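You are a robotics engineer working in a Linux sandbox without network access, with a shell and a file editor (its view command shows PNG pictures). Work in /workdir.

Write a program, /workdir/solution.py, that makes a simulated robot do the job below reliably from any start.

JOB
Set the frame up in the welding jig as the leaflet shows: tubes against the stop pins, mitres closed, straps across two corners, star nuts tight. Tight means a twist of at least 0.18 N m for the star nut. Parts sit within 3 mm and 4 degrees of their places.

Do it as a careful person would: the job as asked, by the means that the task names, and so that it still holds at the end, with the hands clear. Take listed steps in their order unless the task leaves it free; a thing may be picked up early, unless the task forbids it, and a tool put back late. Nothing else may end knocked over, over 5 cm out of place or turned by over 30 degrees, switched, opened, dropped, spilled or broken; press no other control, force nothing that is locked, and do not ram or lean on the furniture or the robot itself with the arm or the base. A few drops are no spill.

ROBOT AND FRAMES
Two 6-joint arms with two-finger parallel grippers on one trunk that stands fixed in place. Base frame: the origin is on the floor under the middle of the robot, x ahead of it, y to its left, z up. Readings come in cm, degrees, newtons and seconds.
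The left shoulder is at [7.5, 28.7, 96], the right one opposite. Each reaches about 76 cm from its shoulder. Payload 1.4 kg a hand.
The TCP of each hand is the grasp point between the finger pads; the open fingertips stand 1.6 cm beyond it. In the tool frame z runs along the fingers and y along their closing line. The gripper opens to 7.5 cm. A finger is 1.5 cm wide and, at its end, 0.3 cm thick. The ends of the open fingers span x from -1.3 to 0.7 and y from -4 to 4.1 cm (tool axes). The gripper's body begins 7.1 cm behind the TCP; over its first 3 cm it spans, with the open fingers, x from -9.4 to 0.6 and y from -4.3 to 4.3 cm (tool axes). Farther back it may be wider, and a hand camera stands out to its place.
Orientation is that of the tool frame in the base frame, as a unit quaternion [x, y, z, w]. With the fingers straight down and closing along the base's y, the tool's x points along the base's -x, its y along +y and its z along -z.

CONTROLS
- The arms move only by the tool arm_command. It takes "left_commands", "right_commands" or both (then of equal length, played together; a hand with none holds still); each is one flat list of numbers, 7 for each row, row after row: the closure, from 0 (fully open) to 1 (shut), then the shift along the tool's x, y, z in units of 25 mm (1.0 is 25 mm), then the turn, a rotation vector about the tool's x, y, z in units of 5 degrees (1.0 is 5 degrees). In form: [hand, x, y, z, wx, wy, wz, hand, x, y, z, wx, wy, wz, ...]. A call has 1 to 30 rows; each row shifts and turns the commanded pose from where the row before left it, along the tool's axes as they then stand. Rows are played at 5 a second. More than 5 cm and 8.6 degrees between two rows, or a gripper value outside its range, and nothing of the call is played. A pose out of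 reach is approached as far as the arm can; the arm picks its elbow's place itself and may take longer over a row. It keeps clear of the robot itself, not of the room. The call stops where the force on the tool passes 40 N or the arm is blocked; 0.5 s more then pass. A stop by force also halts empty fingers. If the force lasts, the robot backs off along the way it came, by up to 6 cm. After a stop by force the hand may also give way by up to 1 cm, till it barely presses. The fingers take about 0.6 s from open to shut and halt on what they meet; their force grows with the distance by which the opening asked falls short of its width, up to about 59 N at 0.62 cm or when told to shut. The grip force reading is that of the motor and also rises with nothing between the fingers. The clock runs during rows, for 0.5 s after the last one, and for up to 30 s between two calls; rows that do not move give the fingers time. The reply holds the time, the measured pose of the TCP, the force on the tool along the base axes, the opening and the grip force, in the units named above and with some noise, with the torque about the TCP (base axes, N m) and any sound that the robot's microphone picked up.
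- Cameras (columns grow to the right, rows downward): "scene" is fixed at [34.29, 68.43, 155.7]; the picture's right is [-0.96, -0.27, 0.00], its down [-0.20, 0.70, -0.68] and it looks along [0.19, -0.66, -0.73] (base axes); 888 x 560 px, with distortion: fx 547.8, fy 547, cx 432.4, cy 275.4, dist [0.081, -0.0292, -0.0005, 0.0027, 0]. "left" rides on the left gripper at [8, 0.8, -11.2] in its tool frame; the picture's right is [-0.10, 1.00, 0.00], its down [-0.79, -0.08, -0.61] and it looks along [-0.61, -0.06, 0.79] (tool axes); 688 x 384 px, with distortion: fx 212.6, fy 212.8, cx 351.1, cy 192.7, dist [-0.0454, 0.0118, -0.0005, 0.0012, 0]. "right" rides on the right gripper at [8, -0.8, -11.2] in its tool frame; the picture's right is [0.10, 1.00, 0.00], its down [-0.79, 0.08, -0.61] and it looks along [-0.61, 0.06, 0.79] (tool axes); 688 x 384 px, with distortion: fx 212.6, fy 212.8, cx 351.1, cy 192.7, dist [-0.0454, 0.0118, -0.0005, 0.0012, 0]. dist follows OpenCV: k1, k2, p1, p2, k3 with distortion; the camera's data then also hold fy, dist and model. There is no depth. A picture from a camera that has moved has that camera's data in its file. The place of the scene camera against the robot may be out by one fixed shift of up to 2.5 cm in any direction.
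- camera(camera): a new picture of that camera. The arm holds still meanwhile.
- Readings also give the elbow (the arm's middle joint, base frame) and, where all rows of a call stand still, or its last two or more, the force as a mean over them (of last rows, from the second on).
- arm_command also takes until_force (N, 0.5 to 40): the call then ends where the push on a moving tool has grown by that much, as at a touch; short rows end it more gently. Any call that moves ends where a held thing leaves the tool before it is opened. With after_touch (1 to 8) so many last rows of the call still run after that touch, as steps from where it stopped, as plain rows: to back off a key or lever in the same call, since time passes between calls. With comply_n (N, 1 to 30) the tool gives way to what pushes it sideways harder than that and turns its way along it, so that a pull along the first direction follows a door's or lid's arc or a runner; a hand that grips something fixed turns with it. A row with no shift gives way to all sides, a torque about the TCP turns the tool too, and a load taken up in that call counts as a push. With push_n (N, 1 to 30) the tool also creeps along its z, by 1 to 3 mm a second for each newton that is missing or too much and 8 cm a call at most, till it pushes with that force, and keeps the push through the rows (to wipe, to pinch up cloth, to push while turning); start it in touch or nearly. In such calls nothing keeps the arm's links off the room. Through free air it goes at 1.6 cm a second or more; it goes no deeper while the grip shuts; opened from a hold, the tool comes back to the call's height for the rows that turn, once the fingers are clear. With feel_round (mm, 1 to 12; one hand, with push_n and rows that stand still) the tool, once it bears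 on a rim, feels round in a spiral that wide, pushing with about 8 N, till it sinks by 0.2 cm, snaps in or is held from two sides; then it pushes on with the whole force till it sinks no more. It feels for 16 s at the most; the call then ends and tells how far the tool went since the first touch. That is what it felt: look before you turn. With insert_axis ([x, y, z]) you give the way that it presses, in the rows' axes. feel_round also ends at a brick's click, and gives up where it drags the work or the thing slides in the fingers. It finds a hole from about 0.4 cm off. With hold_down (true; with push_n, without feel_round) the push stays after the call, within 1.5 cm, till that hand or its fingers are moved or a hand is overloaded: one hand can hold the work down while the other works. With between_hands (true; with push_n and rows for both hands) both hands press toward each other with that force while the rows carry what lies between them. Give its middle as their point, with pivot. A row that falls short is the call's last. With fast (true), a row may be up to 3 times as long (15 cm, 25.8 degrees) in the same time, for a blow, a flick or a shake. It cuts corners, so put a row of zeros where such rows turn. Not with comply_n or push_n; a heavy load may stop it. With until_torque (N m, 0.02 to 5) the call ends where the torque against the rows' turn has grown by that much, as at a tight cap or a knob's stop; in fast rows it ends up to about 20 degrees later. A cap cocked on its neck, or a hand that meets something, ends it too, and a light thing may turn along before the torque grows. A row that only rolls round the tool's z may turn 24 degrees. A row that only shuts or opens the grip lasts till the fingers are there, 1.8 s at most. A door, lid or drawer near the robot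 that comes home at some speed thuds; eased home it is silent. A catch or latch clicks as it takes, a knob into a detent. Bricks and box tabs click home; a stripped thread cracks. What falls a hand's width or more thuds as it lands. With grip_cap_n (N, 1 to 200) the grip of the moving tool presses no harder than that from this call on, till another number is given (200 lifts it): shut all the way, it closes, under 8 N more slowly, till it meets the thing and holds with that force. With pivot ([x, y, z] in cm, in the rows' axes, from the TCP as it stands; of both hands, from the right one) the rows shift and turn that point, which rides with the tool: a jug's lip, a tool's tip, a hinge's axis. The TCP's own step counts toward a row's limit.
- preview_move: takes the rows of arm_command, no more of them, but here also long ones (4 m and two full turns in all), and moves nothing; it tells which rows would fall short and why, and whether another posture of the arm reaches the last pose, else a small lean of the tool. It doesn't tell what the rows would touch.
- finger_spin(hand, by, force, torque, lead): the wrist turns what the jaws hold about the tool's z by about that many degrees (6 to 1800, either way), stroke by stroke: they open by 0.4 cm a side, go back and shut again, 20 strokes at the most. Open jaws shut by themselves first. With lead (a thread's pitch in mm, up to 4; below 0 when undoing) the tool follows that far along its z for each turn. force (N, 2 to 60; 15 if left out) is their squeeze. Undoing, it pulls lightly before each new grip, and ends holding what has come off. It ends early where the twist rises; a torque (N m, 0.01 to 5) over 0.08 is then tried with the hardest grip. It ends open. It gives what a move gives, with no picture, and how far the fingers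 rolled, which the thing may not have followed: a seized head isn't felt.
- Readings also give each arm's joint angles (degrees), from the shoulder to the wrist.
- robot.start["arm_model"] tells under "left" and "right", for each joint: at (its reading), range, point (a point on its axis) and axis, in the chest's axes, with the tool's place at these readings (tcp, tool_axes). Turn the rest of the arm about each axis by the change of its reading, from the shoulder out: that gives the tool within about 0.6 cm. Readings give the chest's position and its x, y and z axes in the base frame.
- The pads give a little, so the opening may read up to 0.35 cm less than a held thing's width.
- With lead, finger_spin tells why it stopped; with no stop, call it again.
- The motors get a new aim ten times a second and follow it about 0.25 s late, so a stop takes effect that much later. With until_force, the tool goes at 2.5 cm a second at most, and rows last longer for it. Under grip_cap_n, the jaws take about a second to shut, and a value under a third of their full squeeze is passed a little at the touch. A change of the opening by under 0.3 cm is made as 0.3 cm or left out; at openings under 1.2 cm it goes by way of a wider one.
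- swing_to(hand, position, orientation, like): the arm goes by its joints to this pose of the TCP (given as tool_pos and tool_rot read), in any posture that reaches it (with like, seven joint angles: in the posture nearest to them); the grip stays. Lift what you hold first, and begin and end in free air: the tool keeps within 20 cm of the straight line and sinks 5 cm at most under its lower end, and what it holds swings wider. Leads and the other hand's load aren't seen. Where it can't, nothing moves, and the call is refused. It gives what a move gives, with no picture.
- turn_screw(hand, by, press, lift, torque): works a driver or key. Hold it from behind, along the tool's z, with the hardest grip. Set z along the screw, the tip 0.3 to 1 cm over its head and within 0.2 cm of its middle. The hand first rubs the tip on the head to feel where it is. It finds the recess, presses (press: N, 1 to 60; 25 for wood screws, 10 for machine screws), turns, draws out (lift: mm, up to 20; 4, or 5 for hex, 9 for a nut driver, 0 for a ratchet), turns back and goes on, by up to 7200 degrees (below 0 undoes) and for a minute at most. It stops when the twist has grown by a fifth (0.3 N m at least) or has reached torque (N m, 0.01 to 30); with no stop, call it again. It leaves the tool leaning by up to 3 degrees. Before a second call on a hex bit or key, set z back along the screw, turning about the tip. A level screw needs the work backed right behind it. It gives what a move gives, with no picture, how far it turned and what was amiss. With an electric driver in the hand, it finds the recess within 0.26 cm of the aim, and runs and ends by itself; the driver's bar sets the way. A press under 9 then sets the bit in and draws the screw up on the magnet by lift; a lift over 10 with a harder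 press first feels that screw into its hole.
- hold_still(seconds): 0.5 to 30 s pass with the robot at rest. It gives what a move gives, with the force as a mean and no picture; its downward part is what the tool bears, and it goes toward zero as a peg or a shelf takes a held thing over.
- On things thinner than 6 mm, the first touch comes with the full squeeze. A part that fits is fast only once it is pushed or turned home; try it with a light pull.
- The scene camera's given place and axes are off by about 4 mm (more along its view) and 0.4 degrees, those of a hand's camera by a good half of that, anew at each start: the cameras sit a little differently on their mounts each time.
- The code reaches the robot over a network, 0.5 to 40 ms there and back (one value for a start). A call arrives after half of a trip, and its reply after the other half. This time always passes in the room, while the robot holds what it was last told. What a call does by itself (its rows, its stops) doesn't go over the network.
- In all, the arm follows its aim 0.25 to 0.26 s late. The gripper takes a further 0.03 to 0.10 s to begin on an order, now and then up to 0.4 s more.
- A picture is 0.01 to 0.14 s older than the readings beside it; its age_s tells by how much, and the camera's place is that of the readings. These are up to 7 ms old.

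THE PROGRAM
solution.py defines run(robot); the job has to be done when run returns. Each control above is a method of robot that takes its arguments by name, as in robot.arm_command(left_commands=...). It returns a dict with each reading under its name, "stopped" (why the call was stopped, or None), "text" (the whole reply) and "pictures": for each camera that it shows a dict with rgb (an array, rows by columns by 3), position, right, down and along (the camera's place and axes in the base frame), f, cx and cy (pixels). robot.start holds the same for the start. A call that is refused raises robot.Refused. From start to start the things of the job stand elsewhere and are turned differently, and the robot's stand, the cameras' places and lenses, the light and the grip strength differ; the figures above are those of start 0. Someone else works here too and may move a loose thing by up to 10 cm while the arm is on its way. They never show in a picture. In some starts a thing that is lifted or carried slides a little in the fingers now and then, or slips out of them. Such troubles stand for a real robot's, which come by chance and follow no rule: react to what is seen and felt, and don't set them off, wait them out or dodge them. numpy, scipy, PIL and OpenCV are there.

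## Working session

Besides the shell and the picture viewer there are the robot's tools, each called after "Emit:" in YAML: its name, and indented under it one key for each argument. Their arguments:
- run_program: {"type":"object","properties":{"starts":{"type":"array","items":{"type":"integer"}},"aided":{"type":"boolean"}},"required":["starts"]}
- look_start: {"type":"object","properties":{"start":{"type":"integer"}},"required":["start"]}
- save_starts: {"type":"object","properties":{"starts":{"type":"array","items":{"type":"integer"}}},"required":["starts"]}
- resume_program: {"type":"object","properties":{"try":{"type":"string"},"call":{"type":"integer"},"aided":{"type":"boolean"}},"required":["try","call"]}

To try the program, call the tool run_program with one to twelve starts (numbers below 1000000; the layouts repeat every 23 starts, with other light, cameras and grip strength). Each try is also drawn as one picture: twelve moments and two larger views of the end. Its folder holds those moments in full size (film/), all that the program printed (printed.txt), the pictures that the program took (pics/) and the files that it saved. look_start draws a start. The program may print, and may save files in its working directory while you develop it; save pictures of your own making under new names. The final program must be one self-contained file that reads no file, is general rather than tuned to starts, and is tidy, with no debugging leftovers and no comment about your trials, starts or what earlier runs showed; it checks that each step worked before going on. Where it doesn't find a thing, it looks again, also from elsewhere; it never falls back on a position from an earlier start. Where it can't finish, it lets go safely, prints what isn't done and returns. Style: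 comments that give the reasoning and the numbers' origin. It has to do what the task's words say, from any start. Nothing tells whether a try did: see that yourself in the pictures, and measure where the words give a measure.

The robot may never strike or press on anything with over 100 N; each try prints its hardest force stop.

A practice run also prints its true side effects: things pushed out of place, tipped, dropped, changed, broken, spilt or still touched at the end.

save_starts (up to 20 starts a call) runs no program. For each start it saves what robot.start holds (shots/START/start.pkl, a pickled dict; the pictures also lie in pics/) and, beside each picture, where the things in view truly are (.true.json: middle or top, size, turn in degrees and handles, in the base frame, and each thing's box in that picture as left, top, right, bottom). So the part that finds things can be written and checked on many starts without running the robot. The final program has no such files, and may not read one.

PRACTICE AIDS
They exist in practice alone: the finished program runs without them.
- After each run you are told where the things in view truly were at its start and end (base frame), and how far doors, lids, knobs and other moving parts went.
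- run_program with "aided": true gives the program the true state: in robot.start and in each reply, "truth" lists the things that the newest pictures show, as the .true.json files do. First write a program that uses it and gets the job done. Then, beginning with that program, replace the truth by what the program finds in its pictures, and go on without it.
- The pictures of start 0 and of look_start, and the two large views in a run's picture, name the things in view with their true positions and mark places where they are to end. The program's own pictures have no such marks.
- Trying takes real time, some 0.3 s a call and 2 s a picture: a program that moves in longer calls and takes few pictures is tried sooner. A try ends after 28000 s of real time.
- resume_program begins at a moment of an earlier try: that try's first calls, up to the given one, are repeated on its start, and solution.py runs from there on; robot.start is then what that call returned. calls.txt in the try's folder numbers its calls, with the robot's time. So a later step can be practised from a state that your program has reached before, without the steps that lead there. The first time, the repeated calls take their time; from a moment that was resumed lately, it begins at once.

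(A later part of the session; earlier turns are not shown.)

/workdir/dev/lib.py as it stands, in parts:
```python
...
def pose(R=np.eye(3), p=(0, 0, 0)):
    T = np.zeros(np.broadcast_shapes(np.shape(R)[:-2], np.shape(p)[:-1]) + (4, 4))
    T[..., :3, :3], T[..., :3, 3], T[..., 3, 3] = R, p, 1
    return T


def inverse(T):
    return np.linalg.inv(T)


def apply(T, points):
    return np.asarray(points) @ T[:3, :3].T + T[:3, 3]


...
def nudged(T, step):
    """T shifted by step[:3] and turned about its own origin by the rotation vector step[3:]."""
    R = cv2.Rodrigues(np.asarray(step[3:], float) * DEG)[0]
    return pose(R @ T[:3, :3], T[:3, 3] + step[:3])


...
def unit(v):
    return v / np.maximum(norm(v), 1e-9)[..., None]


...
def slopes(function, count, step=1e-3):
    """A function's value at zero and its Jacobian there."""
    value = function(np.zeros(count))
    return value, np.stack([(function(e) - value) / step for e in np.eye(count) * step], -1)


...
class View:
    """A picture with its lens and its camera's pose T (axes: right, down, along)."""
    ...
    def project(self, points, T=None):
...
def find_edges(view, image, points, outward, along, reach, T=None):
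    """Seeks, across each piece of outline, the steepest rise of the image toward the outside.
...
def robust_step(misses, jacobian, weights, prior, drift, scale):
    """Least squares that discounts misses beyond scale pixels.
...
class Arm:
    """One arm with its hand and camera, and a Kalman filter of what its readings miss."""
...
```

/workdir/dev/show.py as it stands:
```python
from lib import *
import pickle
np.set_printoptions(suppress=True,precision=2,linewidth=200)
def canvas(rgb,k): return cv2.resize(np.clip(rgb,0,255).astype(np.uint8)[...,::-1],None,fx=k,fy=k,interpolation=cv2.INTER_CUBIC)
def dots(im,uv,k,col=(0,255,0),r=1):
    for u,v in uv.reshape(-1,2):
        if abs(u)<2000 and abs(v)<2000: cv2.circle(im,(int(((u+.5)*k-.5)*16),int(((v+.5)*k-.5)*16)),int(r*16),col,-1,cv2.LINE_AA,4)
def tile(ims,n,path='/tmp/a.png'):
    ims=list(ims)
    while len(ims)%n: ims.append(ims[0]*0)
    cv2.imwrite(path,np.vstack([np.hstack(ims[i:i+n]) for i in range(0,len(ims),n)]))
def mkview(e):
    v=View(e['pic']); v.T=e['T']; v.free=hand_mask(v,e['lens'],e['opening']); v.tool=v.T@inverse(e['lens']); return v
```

View /tmp/a.png

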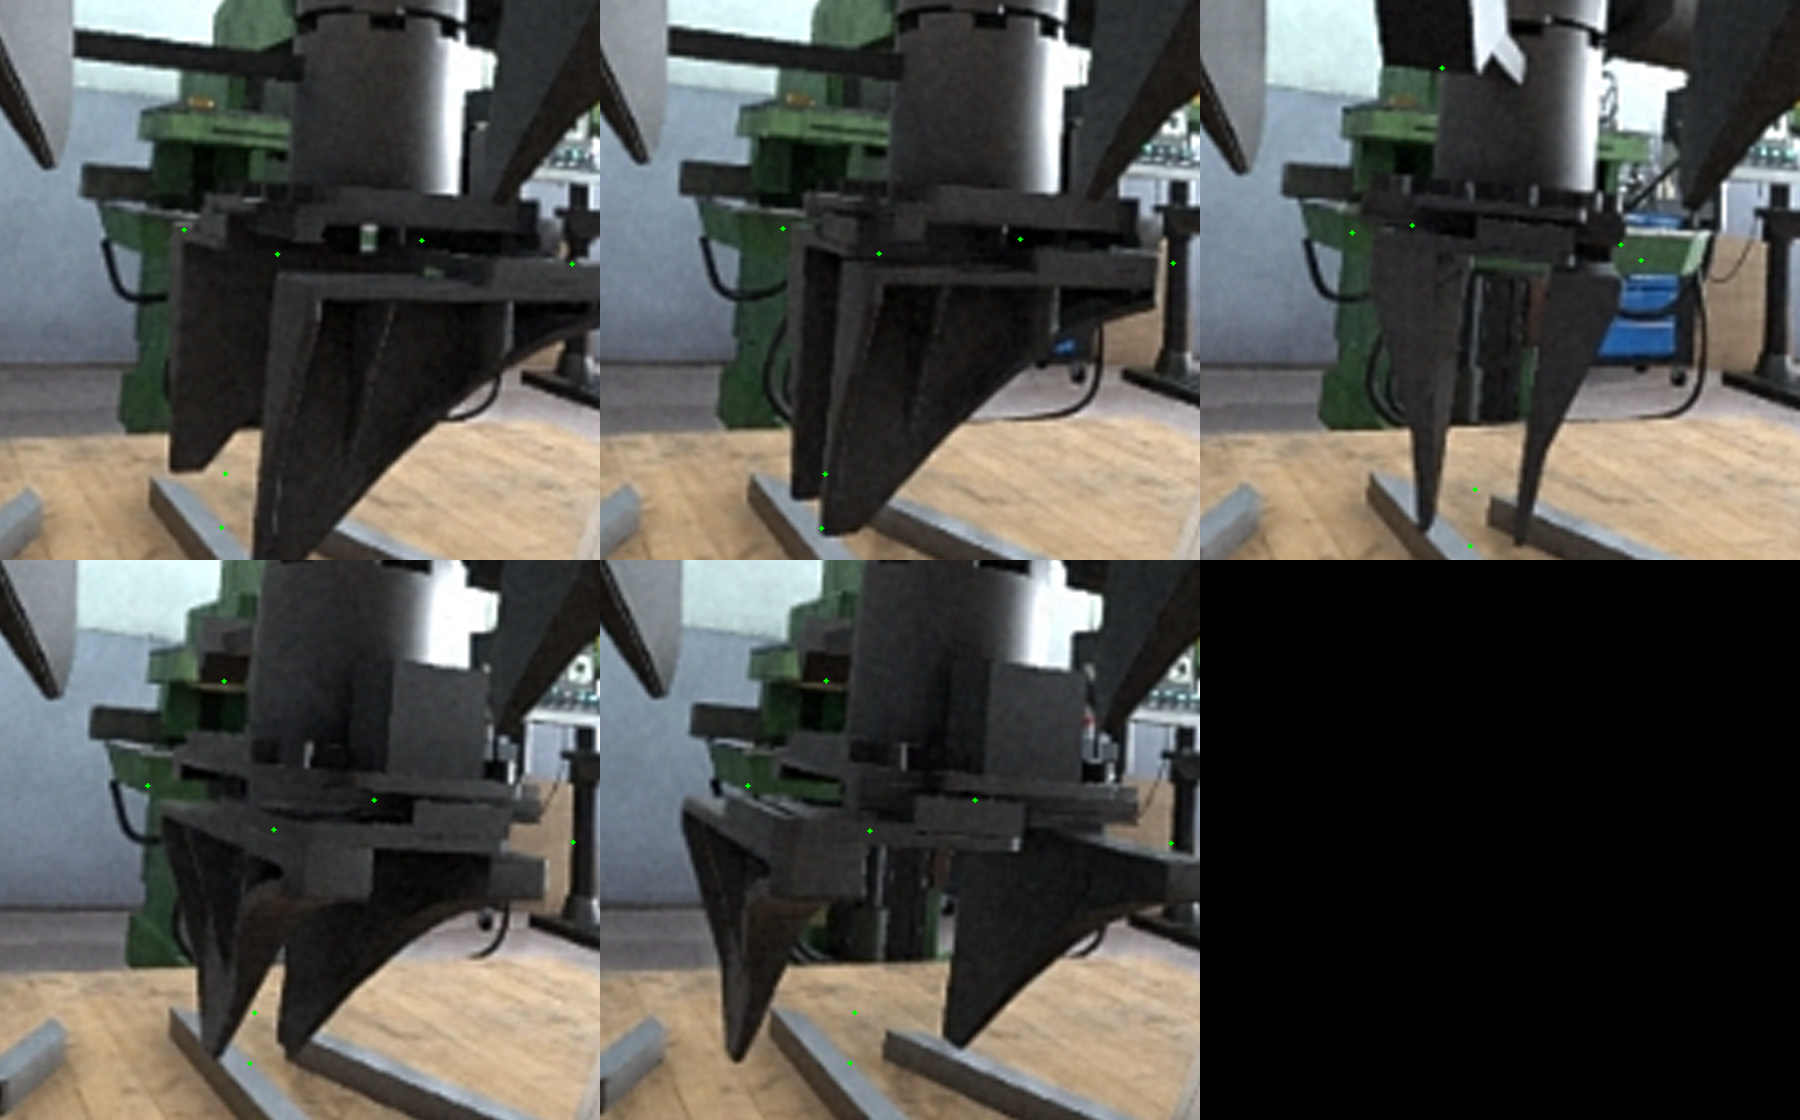

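```bash
cd /workdir/dev && cat > a8.py <<'E'
from show import *
truth,log=pickle.load(open('../runs/008_start7/log.pkl','rb'))
# z, back x, thickness
PROF=[(1.6,-0.45,0.3),(0,-1.45,0.55),(-2,-3.4,1.0),(-4,-6.0,1.6),(-5.3,-9.3,2.1),(-6.4,-9.3,2.2)]
def wire(im,v,T,op,k):
    for s in (1,-1):
        for f in (lambda z,b,t:(0.65,s*op/2,z),lambda z,b,t:(0.65,s*(op/2+t),z),lambda z,b,t:(b,s*op/2,z),lambda z,b,t:(b,s*(op/2+t),z)):
            uv=v.project(apply(T,[f(*p) for p in PROF])); cv2.polylines(im,[np.rint((uv+.5)*k).astype(np.int32)],False,(0,255,0) if s>0 else (0,255,255),1,cv2.LINE_AA); dots(im,uv,k,(0,0,255),1.5)
ims=[]
for e in [e for e in log if e['tag']=='other'][1:4]:
    v=mkview(e); c=v.project(apply(e['tool'],[(-3,0,-3)]))[0]; k=5
    im=canvas(e['pic']['rgb']**0.7*5.5,k); wire(im,v,e['tool'],e['op'],k)
    x,y=int(c[0]*k),int(c[1]*k); im=cv2.copyMakeBorder(im,500,500,500,500,0); ims.append(cv2.rotate(im[y+250:y+750,x+200:x+800],cv2.ROTATE_180))
for e in [[e for e in log if e['tag']=='own'][i] for i in (0,1,5)]:
    v=mkview(e); k=1.9
    im=canvas(e['pic']['rgb']**0.7*5.5,k); wire(im,v,v.tool,e['opening'],k); ims.append(im[229:729,370:970]); print(e['opening'])
tile(ims,3)
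E
python3 a8.py
```

```text
7.51
2.43
0.0
```

View /tmp/a.png

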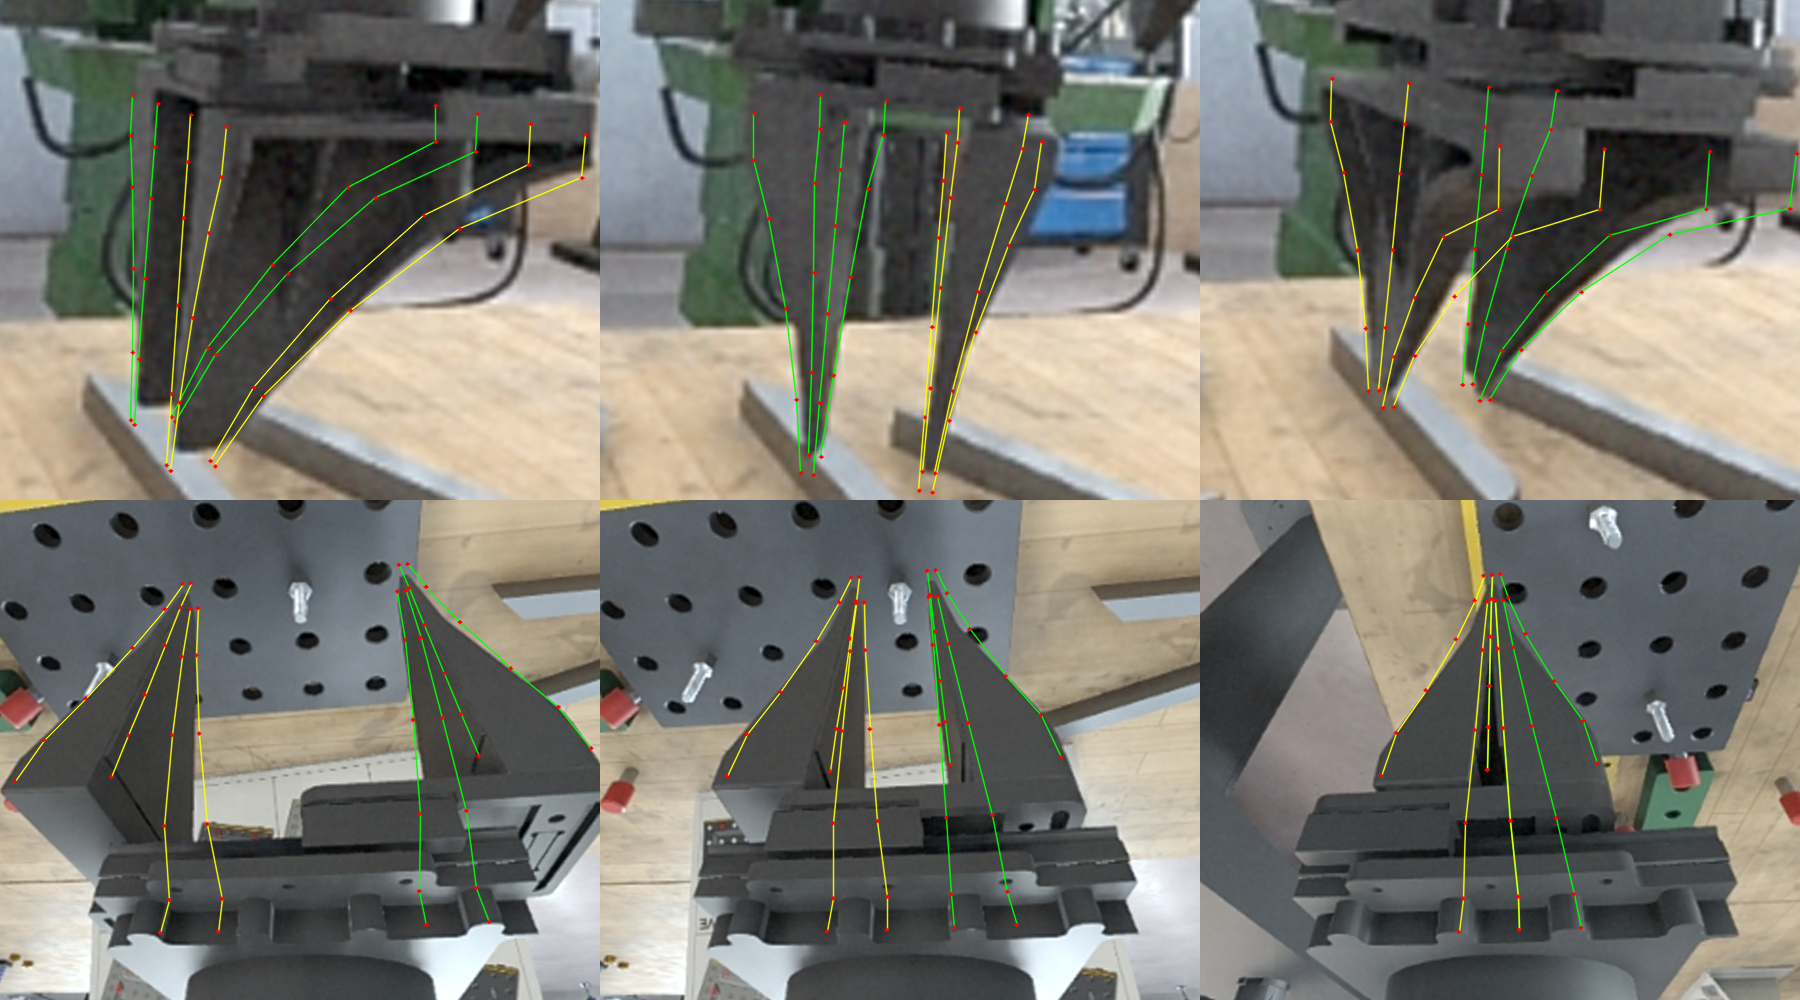

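```bash
cd /workdir/dev && cat > a9.py <<'E'
from show import *
PROF=[(1.6,-0.45,0.3),(0,-1.45,0.55),(-2,-3.4,1.0),(-4,-6.0,1.6),(-5.3,-9.3,2.1),(-6.4,-9.3,2.2)]
def wire(im,v,T,op,k):
    for s in (1,-1):
        for f in (lambda z,b,t:(0.65,s*op/2,z),lambda z,b,t:(0.65,s*(op/2+t),z),lambda z,b,t:(b,s*op/2,z)):
            uv=v.project(apply(T,[f(*p) for p in PROF])); dots(im,uv,k,(0,0,255),2)
ims=[]
for side in ('left','right'):
    L=[]
    for st in range(40):
        s=pickle.load(open(f'../shots/{st}/start.pkl','rb')); L.append(s['pictures'][side]['rgb'])
    class F: start=s
    a=Arm(F,side); v=View(s['pictures'][side]); v.T=a.camera; k=6
    im=canvas(np.median(L,0),k); wire(im,v,pose(),7.5,k); ims.append(im[145*k:215*k,255*k:445*k])
tile(ims,1)
E
python3 a9.py
```

```text
(no output)
```

View /tmp/a.png

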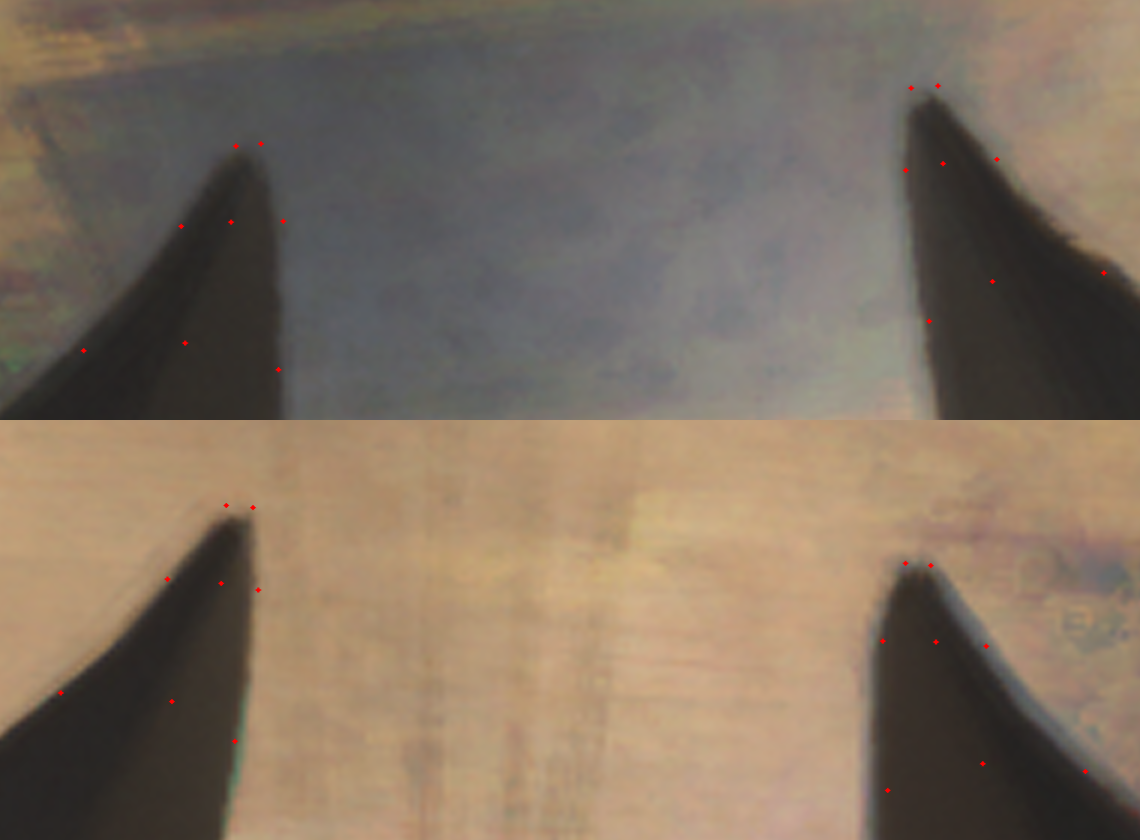

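```bash
cd /workdir/dev && cat > a10.py <<'E'
from show import *
from scipy.optimize import least_squares
from scipy.sparse import lil_matrix
Z=np.array([1.6,0,-2,-4,-6.]); 
def outline(B,Tk,xf=0.6):
    P=[];O=[];A=[]
    for s in (1,-1):
        z=np.linspace(1.1,-5,22); t=np.interp(-z,-Z,Tk); p=np.c_[0*z+xf,s*(3.75+t),z]; P.append(p); A.append(unit(np.gradient(p,axis=0))); O.append(np.tile((0,s,0.),(22,1)))
        z=np.linspace(1.3,-2,14); b=np.interp(-z,-Z,B); p=np.c_[b,0*z+s*3.75,z]; P.append(p); A.append(unit(np.gradient(p,axis=0))); O.append(np.tile((0,-s,0.),(14,1)))
    return [np.vstack(a) for a in (P,O,A)]
B=np.array([-.45,-1.45,-3.4,-6,-9.3]); Tk=np.array([.3,.55,1.0,1.6,2.15])
V=[]
for side in ('left','right'):
    for st in range(40):
        s=pickle.load(open(f'../shots/{st}/start.pkl','rb'))
        class F: start=s
        v=View(s['pictures'][side]); v.T=Arm(F,side).camera; v.seat=np.zeros(6); v.lg=np.log(v.grey+20); V.append(v)
prior=np.diag(1/np.array([.25]*3+[.25]*3)**2)
for it,reach in enumerate((7,4,3,2,2,2,2)):
    P,O,A=outline(B,Tk); M=[]
    for v in V:
        T=nudged(v.T,v.seat); f,n,r=find_edges(v,v.grey,P,O,A,reach,T)
        m,J=slopes(lambda s:((v.project(P,nudged(v.T,v.seat+s))-f)*n).sum(1),6)
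        st,info,w=robust_step(m,J,np.clip(r/3-.5,0,1),prior,v.seat,reach/2.5); v.seat=v.seat+st; v.obs=(f,n,w); v.sd=np.sqrt(np.diag(inverse(info+prior)))
    S=np.array([v.seat for v in V]); mean=S.mean(0)
    if it>0:
        def res(x):
            P=outline(B+np.r_[x[:3],0,0],Tk+x[3:])[0]
            return np.concatenate([((v.project(P,nudged(v.T,v.seat-mean))-v.obs[0])*v.obs[1]).sum(1)*np.sqrt(v.obs[2]) for v in V]+[x*3])
        R=least_squares(res,np.zeros(8)); B=B+np.r_[R.x[:3],0,0]; Tk=Tk+R.x[3:]
        print(mean,S.std(0),B,Tk,np.sqrt(np.mean(R.fun**2)))
for i in (0,23,7,40,63,47): print(i,V[i].seat,V[i].sd)
E
python3 a10.py
```

```text
[-0.08  0.01 -0.24  0.    0.34 -0.  ] [0.19 0.15 0.2  0.06 0.03 0.04] [-0.35 -1.83 -3.17 -6.   -9.3 ] [0.29 0.54 1.06 1.91 2.62] 0.3333702540004474
[-0.05  0.   -0.06 -0.04  0.19  0.02] [0.19 0.15 0.2  0.09 0.04 0.05] [-0.44 -1.83 -3.1  -6.   -9.3 ] [0.29 0.53 1.08 1.97 2.72] 0.2968369373456809
[-0.    0.    0.   -0.04  0.02  0.02] [0.19 0.15 0.2  0.11 0.04 0.05] [-0.44 -1.83 -3.09 -6.   -9.3 ] [0.29 0.52 1.08 1.97 2.72] 0.24901961478045614
[-0.    0.    0.   -0.04  0.01  0.02] [0.19 0.15 0.2  0.11 0.04 0.05] [-0.44 -1.83 -3.08 -6.   -9.3 ] [0.3  0.52 1.09 1.97 2.73] 0.2505628349041578
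[-0.    0.    0.   -0.04  0.    0.02] [0.19 0.15 0.2  0.11 0.04 0.05] [-0.44 -1.83 -3.08 -6.   -9.3 ] [0.3  0.52 1.09 1.97 2.73] 0.25053630525997816
[-0.    0.    0.   -0.04  0.    0.02] [0.19 0.15 0.2  0.11 0.04 0.05] [-0.44 -1.83 -3.08 -6.   -9.3 ] [0.3  0.52 1.09 1.97 2.73] 0.250403604388495
0 [-0.08 -0.11 -0.04  0.05  0.05  0.01] [0.04 0.06 0.06 0.17 0.22 0.22]
23 [ 0.45 -0.23 -0.34 -0.06  0.05  0.12] [0.04 0.06 0.07 0.17 0.22 0.23]
7 [-0.2   0.13  0.32  0.06 -0.03 -0.07] [0.04 0.06 0.06 0.17 0.21 0.22]
40 [-0.17  0.25  0.05 -0.17  0.03  0.02] [0.04 0.06 0.06 0.17 0.21 0.22]
63 [ 0.1  -0.13 -0.1  -0.17  0.01  0.11] [0.04 0.06 0.06 0.17 0.21 0.22]
47 [ 0.11  0.27 -0.1  -0.18  0.04 -0.  ] [0.04 0.06 0.06 0.17 0.22 0.23]
```

```bash
cd /workdir; ls; ls src dev runs; wc -l src/*; cat dev/build.sh; cat src/00_head.py src/10_parts.py src/15_hand.py
```

```text
__pycache__
dev
pics
runs
shots
solution.py
src
start0
dev:
a1.py
a10.py
a2.py
a3.py
a4.py
a5.py
a6.py
a7.py
a8.py
a9.py
base0.py
build.sh
cal0.pkl
cal23.pkl
e1.py
e2.py
e3.py
e4.py
kin0.py
lib.py
m.py
show.py
v0.py

runs:
003_start9
004_start0
005_start0
005_start23
006_start9
007_start9
008_start7

src:
00_head.py
10_parts.py
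15_hand.py
20_view.py
30_arm.py
  100 src/00_head.py
    8 src/10_parts.py
   14 src/15_hand.py
  207 src/20_view.py
  243 src/30_arm.py
  572 total
#!/bin/bash
# build.sh [main-file]: library + given main (or the real one)
cd /workdir
if [ -n "$1" ]; then cat src/[0-8]*.py "$1" > solution.py; else cat src/*.py > solution.py; fi
cat src/[0-8]*.py > dev/lib.py
python3 -m py_compile solution.py
"""Sets a mitred frame up in the welding jig: pins, tubes, straps, star nuts.

Lengths are in cm and angles in degrees.  All places are given in the jig's frame: its
origin is on the table under the plate's middle, x points away from the yellow edge,
y to the left and z up.  The plate's grid of holes is the yardstick: every picture of a
hand camera that shows it corrects that arm's model.
"""
import cv2
import numpy as np
from scipy import ndimage
from scipy.spatial import ConvexHull
from scipy.spatial.transform import Rotation

DEG = np.pi / 180
UP = np.array([0.0, 0.0, 1.0])


class Trouble(Exception):
    """A step did not go as planned; the caller looks again and tries anew."""


# ---------------------------------------------------------------- poses

def turn(axis, angle):
    """Rotation matrices about the x, y or z axis (0, 1, 2), for any array of angles."""
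    c, s = np.cos(np.multiply(angle, DEG)), np.sin(np.multiply(angle, DEG))
    i, j = (axis + 1) % 3, (axis + 2) % 3
    R = np.zeros(np.shape(angle) + (3, 3))
    R[..., axis, axis], R[..., i, i], R[..., j, j], R[..., i, j], R[..., j, i] = 1, c, c, -s, s
    return R


def pose(R=np.eye(3), p=(0, 0, 0)):
    T = np.zeros(np.broadcast_shapes(np.shape(R)[:-2], np.shape(p)[:-1]) + (4, 4))
    T[..., :3, :3], T[..., :3, 3], T[..., 3, 3] = R, p, 1
    return T


def inverse(T):
    return np.linalg.inv(T)


def apply(T, points):
    return np.asarray(points) @ T[:3, :3].T + T[:3, 3]


def shifted(T, shift):
    T = T.copy()
    T[..., :3, 3] += shift
    return T


def nudged(T, step):
    """T shifted by step[:3] and turned about its own origin by the rotation vector step[3:]."""
    R = cv2.Rodrigues(np.asarray(step[3:], float) * DEG)[0]
    return pose(R @ T[:3, :3], T[:3, 3] + step[:3])


def gap(A, B):
    """The step that nudges A onto B."""
    spin = Rotation.from_matrix(B[:3, :3] @ A[:3, :3].T).as_rotvec(degrees=True)
    return np.r_[B[:3, 3] - A[:3, 3], spin]


def norm(v):
    return np.linalg.norm(v, axis=-1)


def unit(v):
    return v / np.maximum(norm(v), 1e-9)[..., None]


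def heading(v):
    return np.degrees(np.arctan2(v[1], v[0]))


def wrap(angle, period=360):
    return (angle + period / 2) % period - period / 2


def flat(x, y, z, yaw=0.0):
    return pose(turn(2, yaw), (x, y, z))


def circle(count):
    """Unit vectors evenly round the z axis."""
    return turn(2, np.arange(count) * 360 / count)[:, :, 0]


def pointing(yaw, lean=0.0, toward=0.0):
    """Fingers down, turned by yaw, then their tips swung out by lean toward a heading."""
    return turn(2, toward) @ turn(1, -lean) @ turn(2, yaw - toward) @ turn(1, 180)


def slopes(function, count, step=1e-3):
    """A function's value at zero and its Jacobian there."""
    value = function(np.zeros(count))
    return value, np.stack([(function(e) - value) / step for e in np.eye(count) * step], -1)


# ---------------------------------------------------------------- the jig and its parts

PLATE_TOP, PLATE_HALF, HOLE_RADIUS = 2.7, (10.0, 15.0), 0.8
STUDS = np.array([(-2.5, 7.5), (2.5, -7.5)])
HOLES = np.array([(x, y, PLATE_TOP) for x in np.arange(-7.5, 8, 5) for y in np.arange(-12.5, 13, 5)
                  if norm(STUDS - (x, y)).min() > 1])


TABLE_GUESS = 74.0


def hand_mask(view, lens, opening):
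    free = np.ones(view.grey.shape, np.float32)
    h = opening / 2
    solids = [np.array([(x, s * y, z) for x, y, z in [(0.8, h - 0.1, 1.8), (-1.4, h - 0.1, 1.8), (0.8, h + 0.5, 1.8), (-1.4, h + 0.5, 1.8),
                                                     (0.8, h - 0.1, -7), (-9.4, h - 0.1, -7), (0.8, h + 2.8, -6), (-9.4, h + 2.8, -6)]]) for s in (1, -1)]
    solids.append(np.array([(x, y, z) for x in (0.7, -9.4) for y in (-4.6, 4.6) for z in (-6.8, -14)]))
    for solid in solids:
        cv2.fillConvexPoly(free, cv2.convexHull(np.rint(view.project(solid, lens)).astype(np.int32)), 0)
    return free
```

```bash
cd /workdir; cat src/20_view.py
```

```text
# ---------------------------------------------------------------- pictures

class View:
    """A picture with its lens and its camera's pose T (axes: right, down, along)."""

    def __init__(self, picture):
        self.K = np.array([[picture["f"], 0, picture["cx"]], [0, picture["fy"], picture["cy"]], [0, 0, 1]])
        self.dist = np.array(picture["dist"], float)
        axes = np.array([picture["right"], picture["down"], picture["along"]]).T
        self.T = pose(Rotation.from_matrix(axes).as_matrix(), picture["position"])
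        self.rgb = cv2.GaussianBlur(picture["rgb"].astype(np.float32), (0, 0), 0.7)
        self.grey = self.rgb.mean(-1)
        self.free = np.ones(self.grey.shape, np.float32)     # 0 where the hand itself shows

    def project(self, points, T=None):
        T = self.T if T is None else T
        c = (points - T[:3, 3]) @ T[:3, :3]
        depth = np.maximum(c[..., 2], 1e-3)
        # The lens formula folds back far outside the picture, so such points are held off.
        x, y = np.clip(c[..., 0] / depth, -2.5, 2.5), np.clip(c[..., 1] / depth, -2.5, 2.5)
        k1, k2, p1, p2, k3 = self.dist
        r = x * x + y * y
        gain = 1 + r * (k1 + r * (k2 + r * k3))
        u = x * gain + 2 * p1 * x * y + p2 * (r + 2 * x * x)
        v = y * gain + 2 * p2 * x * y + p1 * (r + 2 * y * y)
        return np.stack([self.K[0, 0] * u + self.K[0, 2], self.K[1, 1] * v + self.K[1, 2]], -1)

    def rays(self, pixels):
        n = cv2.undistortPointsIter(np.array(pixels, float).reshape(-1, 1, 2), self.K, self.dist,
                                    None, None, (cv2.TERM_CRITERIA_COUNT, 20, 0)).reshape(-1, 2)
        return unit(np.c_[n, np.ones(len(n))] @ self.T[:3, :3].T)

    def ground(self, pixels, z):
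        """Where the pixels' rays meet the level z."""
        d = self.rays(pixels)
        return self.T[:3, 3] + d * ((z - self.T[2, 3]) / np.minimum(d[:, 2], -1e-3))[:, None]

    @staticmethod
    def sample(image, pixels):
        """The image between its pixels; 0 outside."""
        uv = pixels.astype(np.float32).reshape(-1, pixels.shape[-2], 2)
        if not uv.size:
            return np.zeros(pixels.shape[:-1] + image.shape[2:])
        out = cv2.remap(image, uv[..., 0], uv[..., 1], cv2.INTER_LINEAR)
        return out.reshape(pixels.shape[:-1] + image.shape[2:])

    def sees(self, points):
        return self.sample(self.free, self.project(points)) > 0.99


def grid(middle, reach, z, step):
    """A square of points at the level z, for looking at a picture as if from above."""
    side = np.arange(-reach, reach + 1e-6, step)
    x, y = np.meshgrid(middle[0] + side, middle[1] + side, indexing="ij")
    return np.stack([x, y, np.full_like(x, z)], -1)


def find_edges(view, image, points, outward, along, reach, T=None):
    """Seeks, across each piece of outline, the steepest rise of the image toward the outside.

    Returns the pixels found, the outline's normals in the picture and the rise per pixel.
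    """
    uv = view.project(points, T)
    tangent = unit(view.project(points + 0.01 * along, T) - uv)
    normal = tangent[:, ::-1] * (1, -1)
    normal *= np.sign(((view.project(points + 0.01 * outward, T) - uv) * normal).sum(1))[:, None]
    steps = np.arange(-reach - 1.5, reach + 1.51, 0.5)
    line = uv[:, None] + steps[:, None] * normal[:, None]
    profile = sum(view.sample(image, line + side * tangent[:, None]) for side in (-0.7, 0, 0.7)) / 3
    rise = 2 * ndimage.gaussian_filter1d(profile, 1.2, axis=1, order=1, mode="nearest")
    if rise.ndim == 3:                      # colour: a change either way counts
        rise = norm(rise)
    clear = ndimage.minimum_filter1d(view.sample(view.free, line), 7, axis=1, mode="nearest") > 0.99
    peak = (rise[:, 1:-1] > rise[:, :-2]) & (rise[:, 1:-1] >= rise[:, 2:]) & clear[:, 1:-1]
    merit = peak * rise[:, 1:-1] * np.exp(-0.5 * (steps[1:-1] / reach) ** 2)
    i, k = np.arange(len(uv)), merit.argmax(1) + 1
    a, b, c = rise[i, k - 1], rise[i, k], rise[i, k + 1]
    offset = steps[k] + 0.25 * np.clip((a - c) / np.minimum(a - 2 * b + c, -1e-9), -2, 2)
    return uv + offset[:, None] * normal, normal, np.where(merit.max(1) > 0, b, 0)


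def robust_step(misses, jacobian, weights, prior, drift, scale):
    """Least squares that discounts misses beyond scale pixels.

    prior is the information on the unknowns beforehand, drift how far they have left their
    prior mean.  Returns the step, the information that the misses add and their weights.
    """
    step = np.zeros(jacobian.shape[1])
    for _ in range(6):
        w = weights / (1 + ((misses + jacobian @ step) / scale) ** 2) ** 1.5
        info = (jacobian * w[:, None]).T @ jacobian
        step = -np.linalg.solve(info + prior, jacobian.T @ (w * misses) + prior @ drift)
    return step, info, w


# ---------------------------------------------------------------- seeing the plate

def dark_spots(view, middle, reach, z):
    """Places at the level z that are darker than a ring round them, as the holes are."""
    points = grid(middle, reach, z, 0.2)
    uv = view.project(points)
    shade = cv2.GaussianBlur(np.log(view.sample(view.grey, uv) + 6), (0, 0), 1.7)
    ring = np.stack([np.roll(shade, tuple(d), (0, 1)) for d in np.rint(circle(8)[:, :2] * 7).astype(int)])
    depth = (np.sort(ring, 0)[1] - shade) * (ndimage.minimum_filter(view.sample(view.free, uv), 9) > 0.99)
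    peaks = (depth == ndimage.maximum_filter(depth, 11)) & (depth > 0.2)
    return points[peaks], uv[peaks]


def lay_grid(spots, yaws, scales, reach):
    """The best ways to lay the plate's holes on the spots: (score, yaw, scale, middle)."""
    low = spots[:, :2].min(0) - 40
    field = np.ones(np.ceil((spots[:, :2].max(0) + 40 - low) / 0.2).astype(int), np.uint8)
    field[tuple(np.rint((spots[:, :2] - low) / 0.2).astype(int).T)] = 0
    field = np.exp(-(cv2.distanceTransform(field, cv2.DIST_L2, 5) * 0.2 / 0.9) ** 2)
    ways = []
    for yaw in yaws:
        for scale in scales:
            holes = (HOLES @ turn(2, yaw).T)[:, :2] * scale
            middles = (spots[:, None, :2] - holes).reshape(-1, 2)
            middles = middles[norm(middles) < reach]
            if len(middles):
                cells = np.rint((middles[:, None] + holes - low) / 0.2).astype(int)
                score = field[cells[..., 0], cells[..., 1]].sum(1)
                ways.append((score.max(), yaw, scale, middles[score.argmax()]))
    return sorted(ways, key=lambda way: -way[0])


def fit_spots(view, T, pixels, holes, prior):
    """Moves the camera pose T so that the holes fall on the pixels where they were seen."""
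    start = T
    for scale in (12, 4, 2):
        misses, J = slopes(lambda s: (view.project(holes, nudged(T, s)) - pixels).ravel(), 6)
        T = nudged(T, robust_step(misses, J, np.ones(len(misses)), prior, gap(start, T), scale)[0])
    return T


def fit_rims(view, T, holes, expected, prior):
    """Fits the camera pose T to the holes' rims: (pose, information, holes that agree)."""
    outward = np.tile(circle(16), (len(holes), 1))
    centres = np.repeat(holes, 16, 0)
    # Blur makes dark holes look smaller, so their radius is a seventh unknown.
    prior7, widen = np.diag(np.full(7, 1 / 0.04 ** 2)), 0.0
    prior7[:6, :6] = prior
    for reach in (3, 2, 1.5):
        rims = centres + (HOLE_RADIUS + widen) * outward
        found, normal, rise = find_edges(view, view.grey, rims, outward, np.cross(UP, outward), reach, T)
        misses, J = slopes(lambda s: ((view.project(rims + s[6] * outward, nudged(T, s[:6])) - found)
                                      * normal).sum(1), 7)
        step, info, w = robust_step(misses, J, np.clip(rise / 3 - 0.5, 0, 1), prior7,
                                    np.r_[gap(expected, T), widen], reach / 2.5)
        T, widen = nudged(T, step[:6]), widen + step[6]
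    info = info[:6, :6] - np.outer(info[:6, 6], info[6, :6]) / (info[6, 6] + prior7[6, 6])
    return T, info, w.reshape(-1, 16).mean(1) > 0.4


def yellow_edge(view, T):
    """How much yellower the plate's near edge is than its far edge, with the camera at T."""
    def yellowness(x):
        points = np.c_[np.full(15, x), np.linspace(-12, 12, 15), np.full(15, PLATE_TOP)]
        rgb = view.sample(view.rgb, view.project(points, T)) + 6
        return np.percentile(np.log(rgb[:, 1] / rgb[:, 2]), 70)
    return yellowness(0.3 - PLATE_HALF[0]) - yellowness(PLATE_HALF[0] - 0.6)


def search_plate(view, z):
    """The camera's pose over the plate, wherever that stands at about the level z, or None."""
    spots, pixels = dark_spots(view, view.ground([(view.K[0, 2], 110)], z)[0], 36, z)
    if len(spots) < 12:
        return None
    # Readings that are 6 degrees out stretch the view from above by up to a tenth.
    loose = np.diag(1 / np.array([4.0, 4, 4, 6, 6, 6]) ** 2)
    best, most = None, 14           # a grid laid one step beside the true one explains fewer
    for _, yaw, scale, middle in lay_grid(spots, np.arange(-90, 90, 3), (0.9, 0.95, 1, 1.05, 1.1), 200)[:6]:
        for half_turn in (0, 180):
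            plate = flat(*middle, z - PLATE_TOP, yaw + half_turn)
            apart = norm(apply(plate, HOLES * (scale, scale, 1))[:, None] - spots)
            near = apart.min(1) < 1.3
            T = fit_spots(view, inverse(plate) @ view.T, pixels[apart.argmin(1)[near]], HOLES[near], loose)
            T, _, agree = fit_rims(view, T, HOLES, T, loose)
            if agree.sum() > most and yellow_edge(view, T) > 0.3:
                best, most = T, agree.sum()
    return best


def sight_plate(view, holes, spread):
    """Corrects view.T, whose covariance is spread, by the holes; returns the information won."""
    holes = holes[view.sees(holes)]
    # Holes that are seen flatter than 14 degrees are slits of two pixels or so.
    holes = holes[unit(view.T[:3, 3] - holes)[:, 2] > 0.25]
    if len(holes) < 3:
        return None
    prior, T = inverse(spread), view.T
    spots, pixels = dark_spots(view, (0, 0), 17, PLATE_TOP)
    ways = lay_grid(spots, (-3, -1.5, 0, 1.5, 3), (1,), 2.3) if len(spots) else []   # under half a pitch
    if ways and ways[0][0] > 2.5:
        apart = norm(apply(flat(*ways[0][3], 0, ways[0][1]), holes)[:, None] - spots)
        near = apart.min(1) < 1.0
        if near.sum() >= 3:
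            T = fit_spots(view, T, pixels[apart.argmin(1)[near]], holes[near], prior / 4)
    T, _, agree = fit_rims(view, T, holes, view.T, prior)
    if agree.sum() < 3:
        return None
    view.T, info, agree = fit_rims(view, T, holes[agree], view.T, prior)
    view.holes = int(agree.sum())
    return info
```

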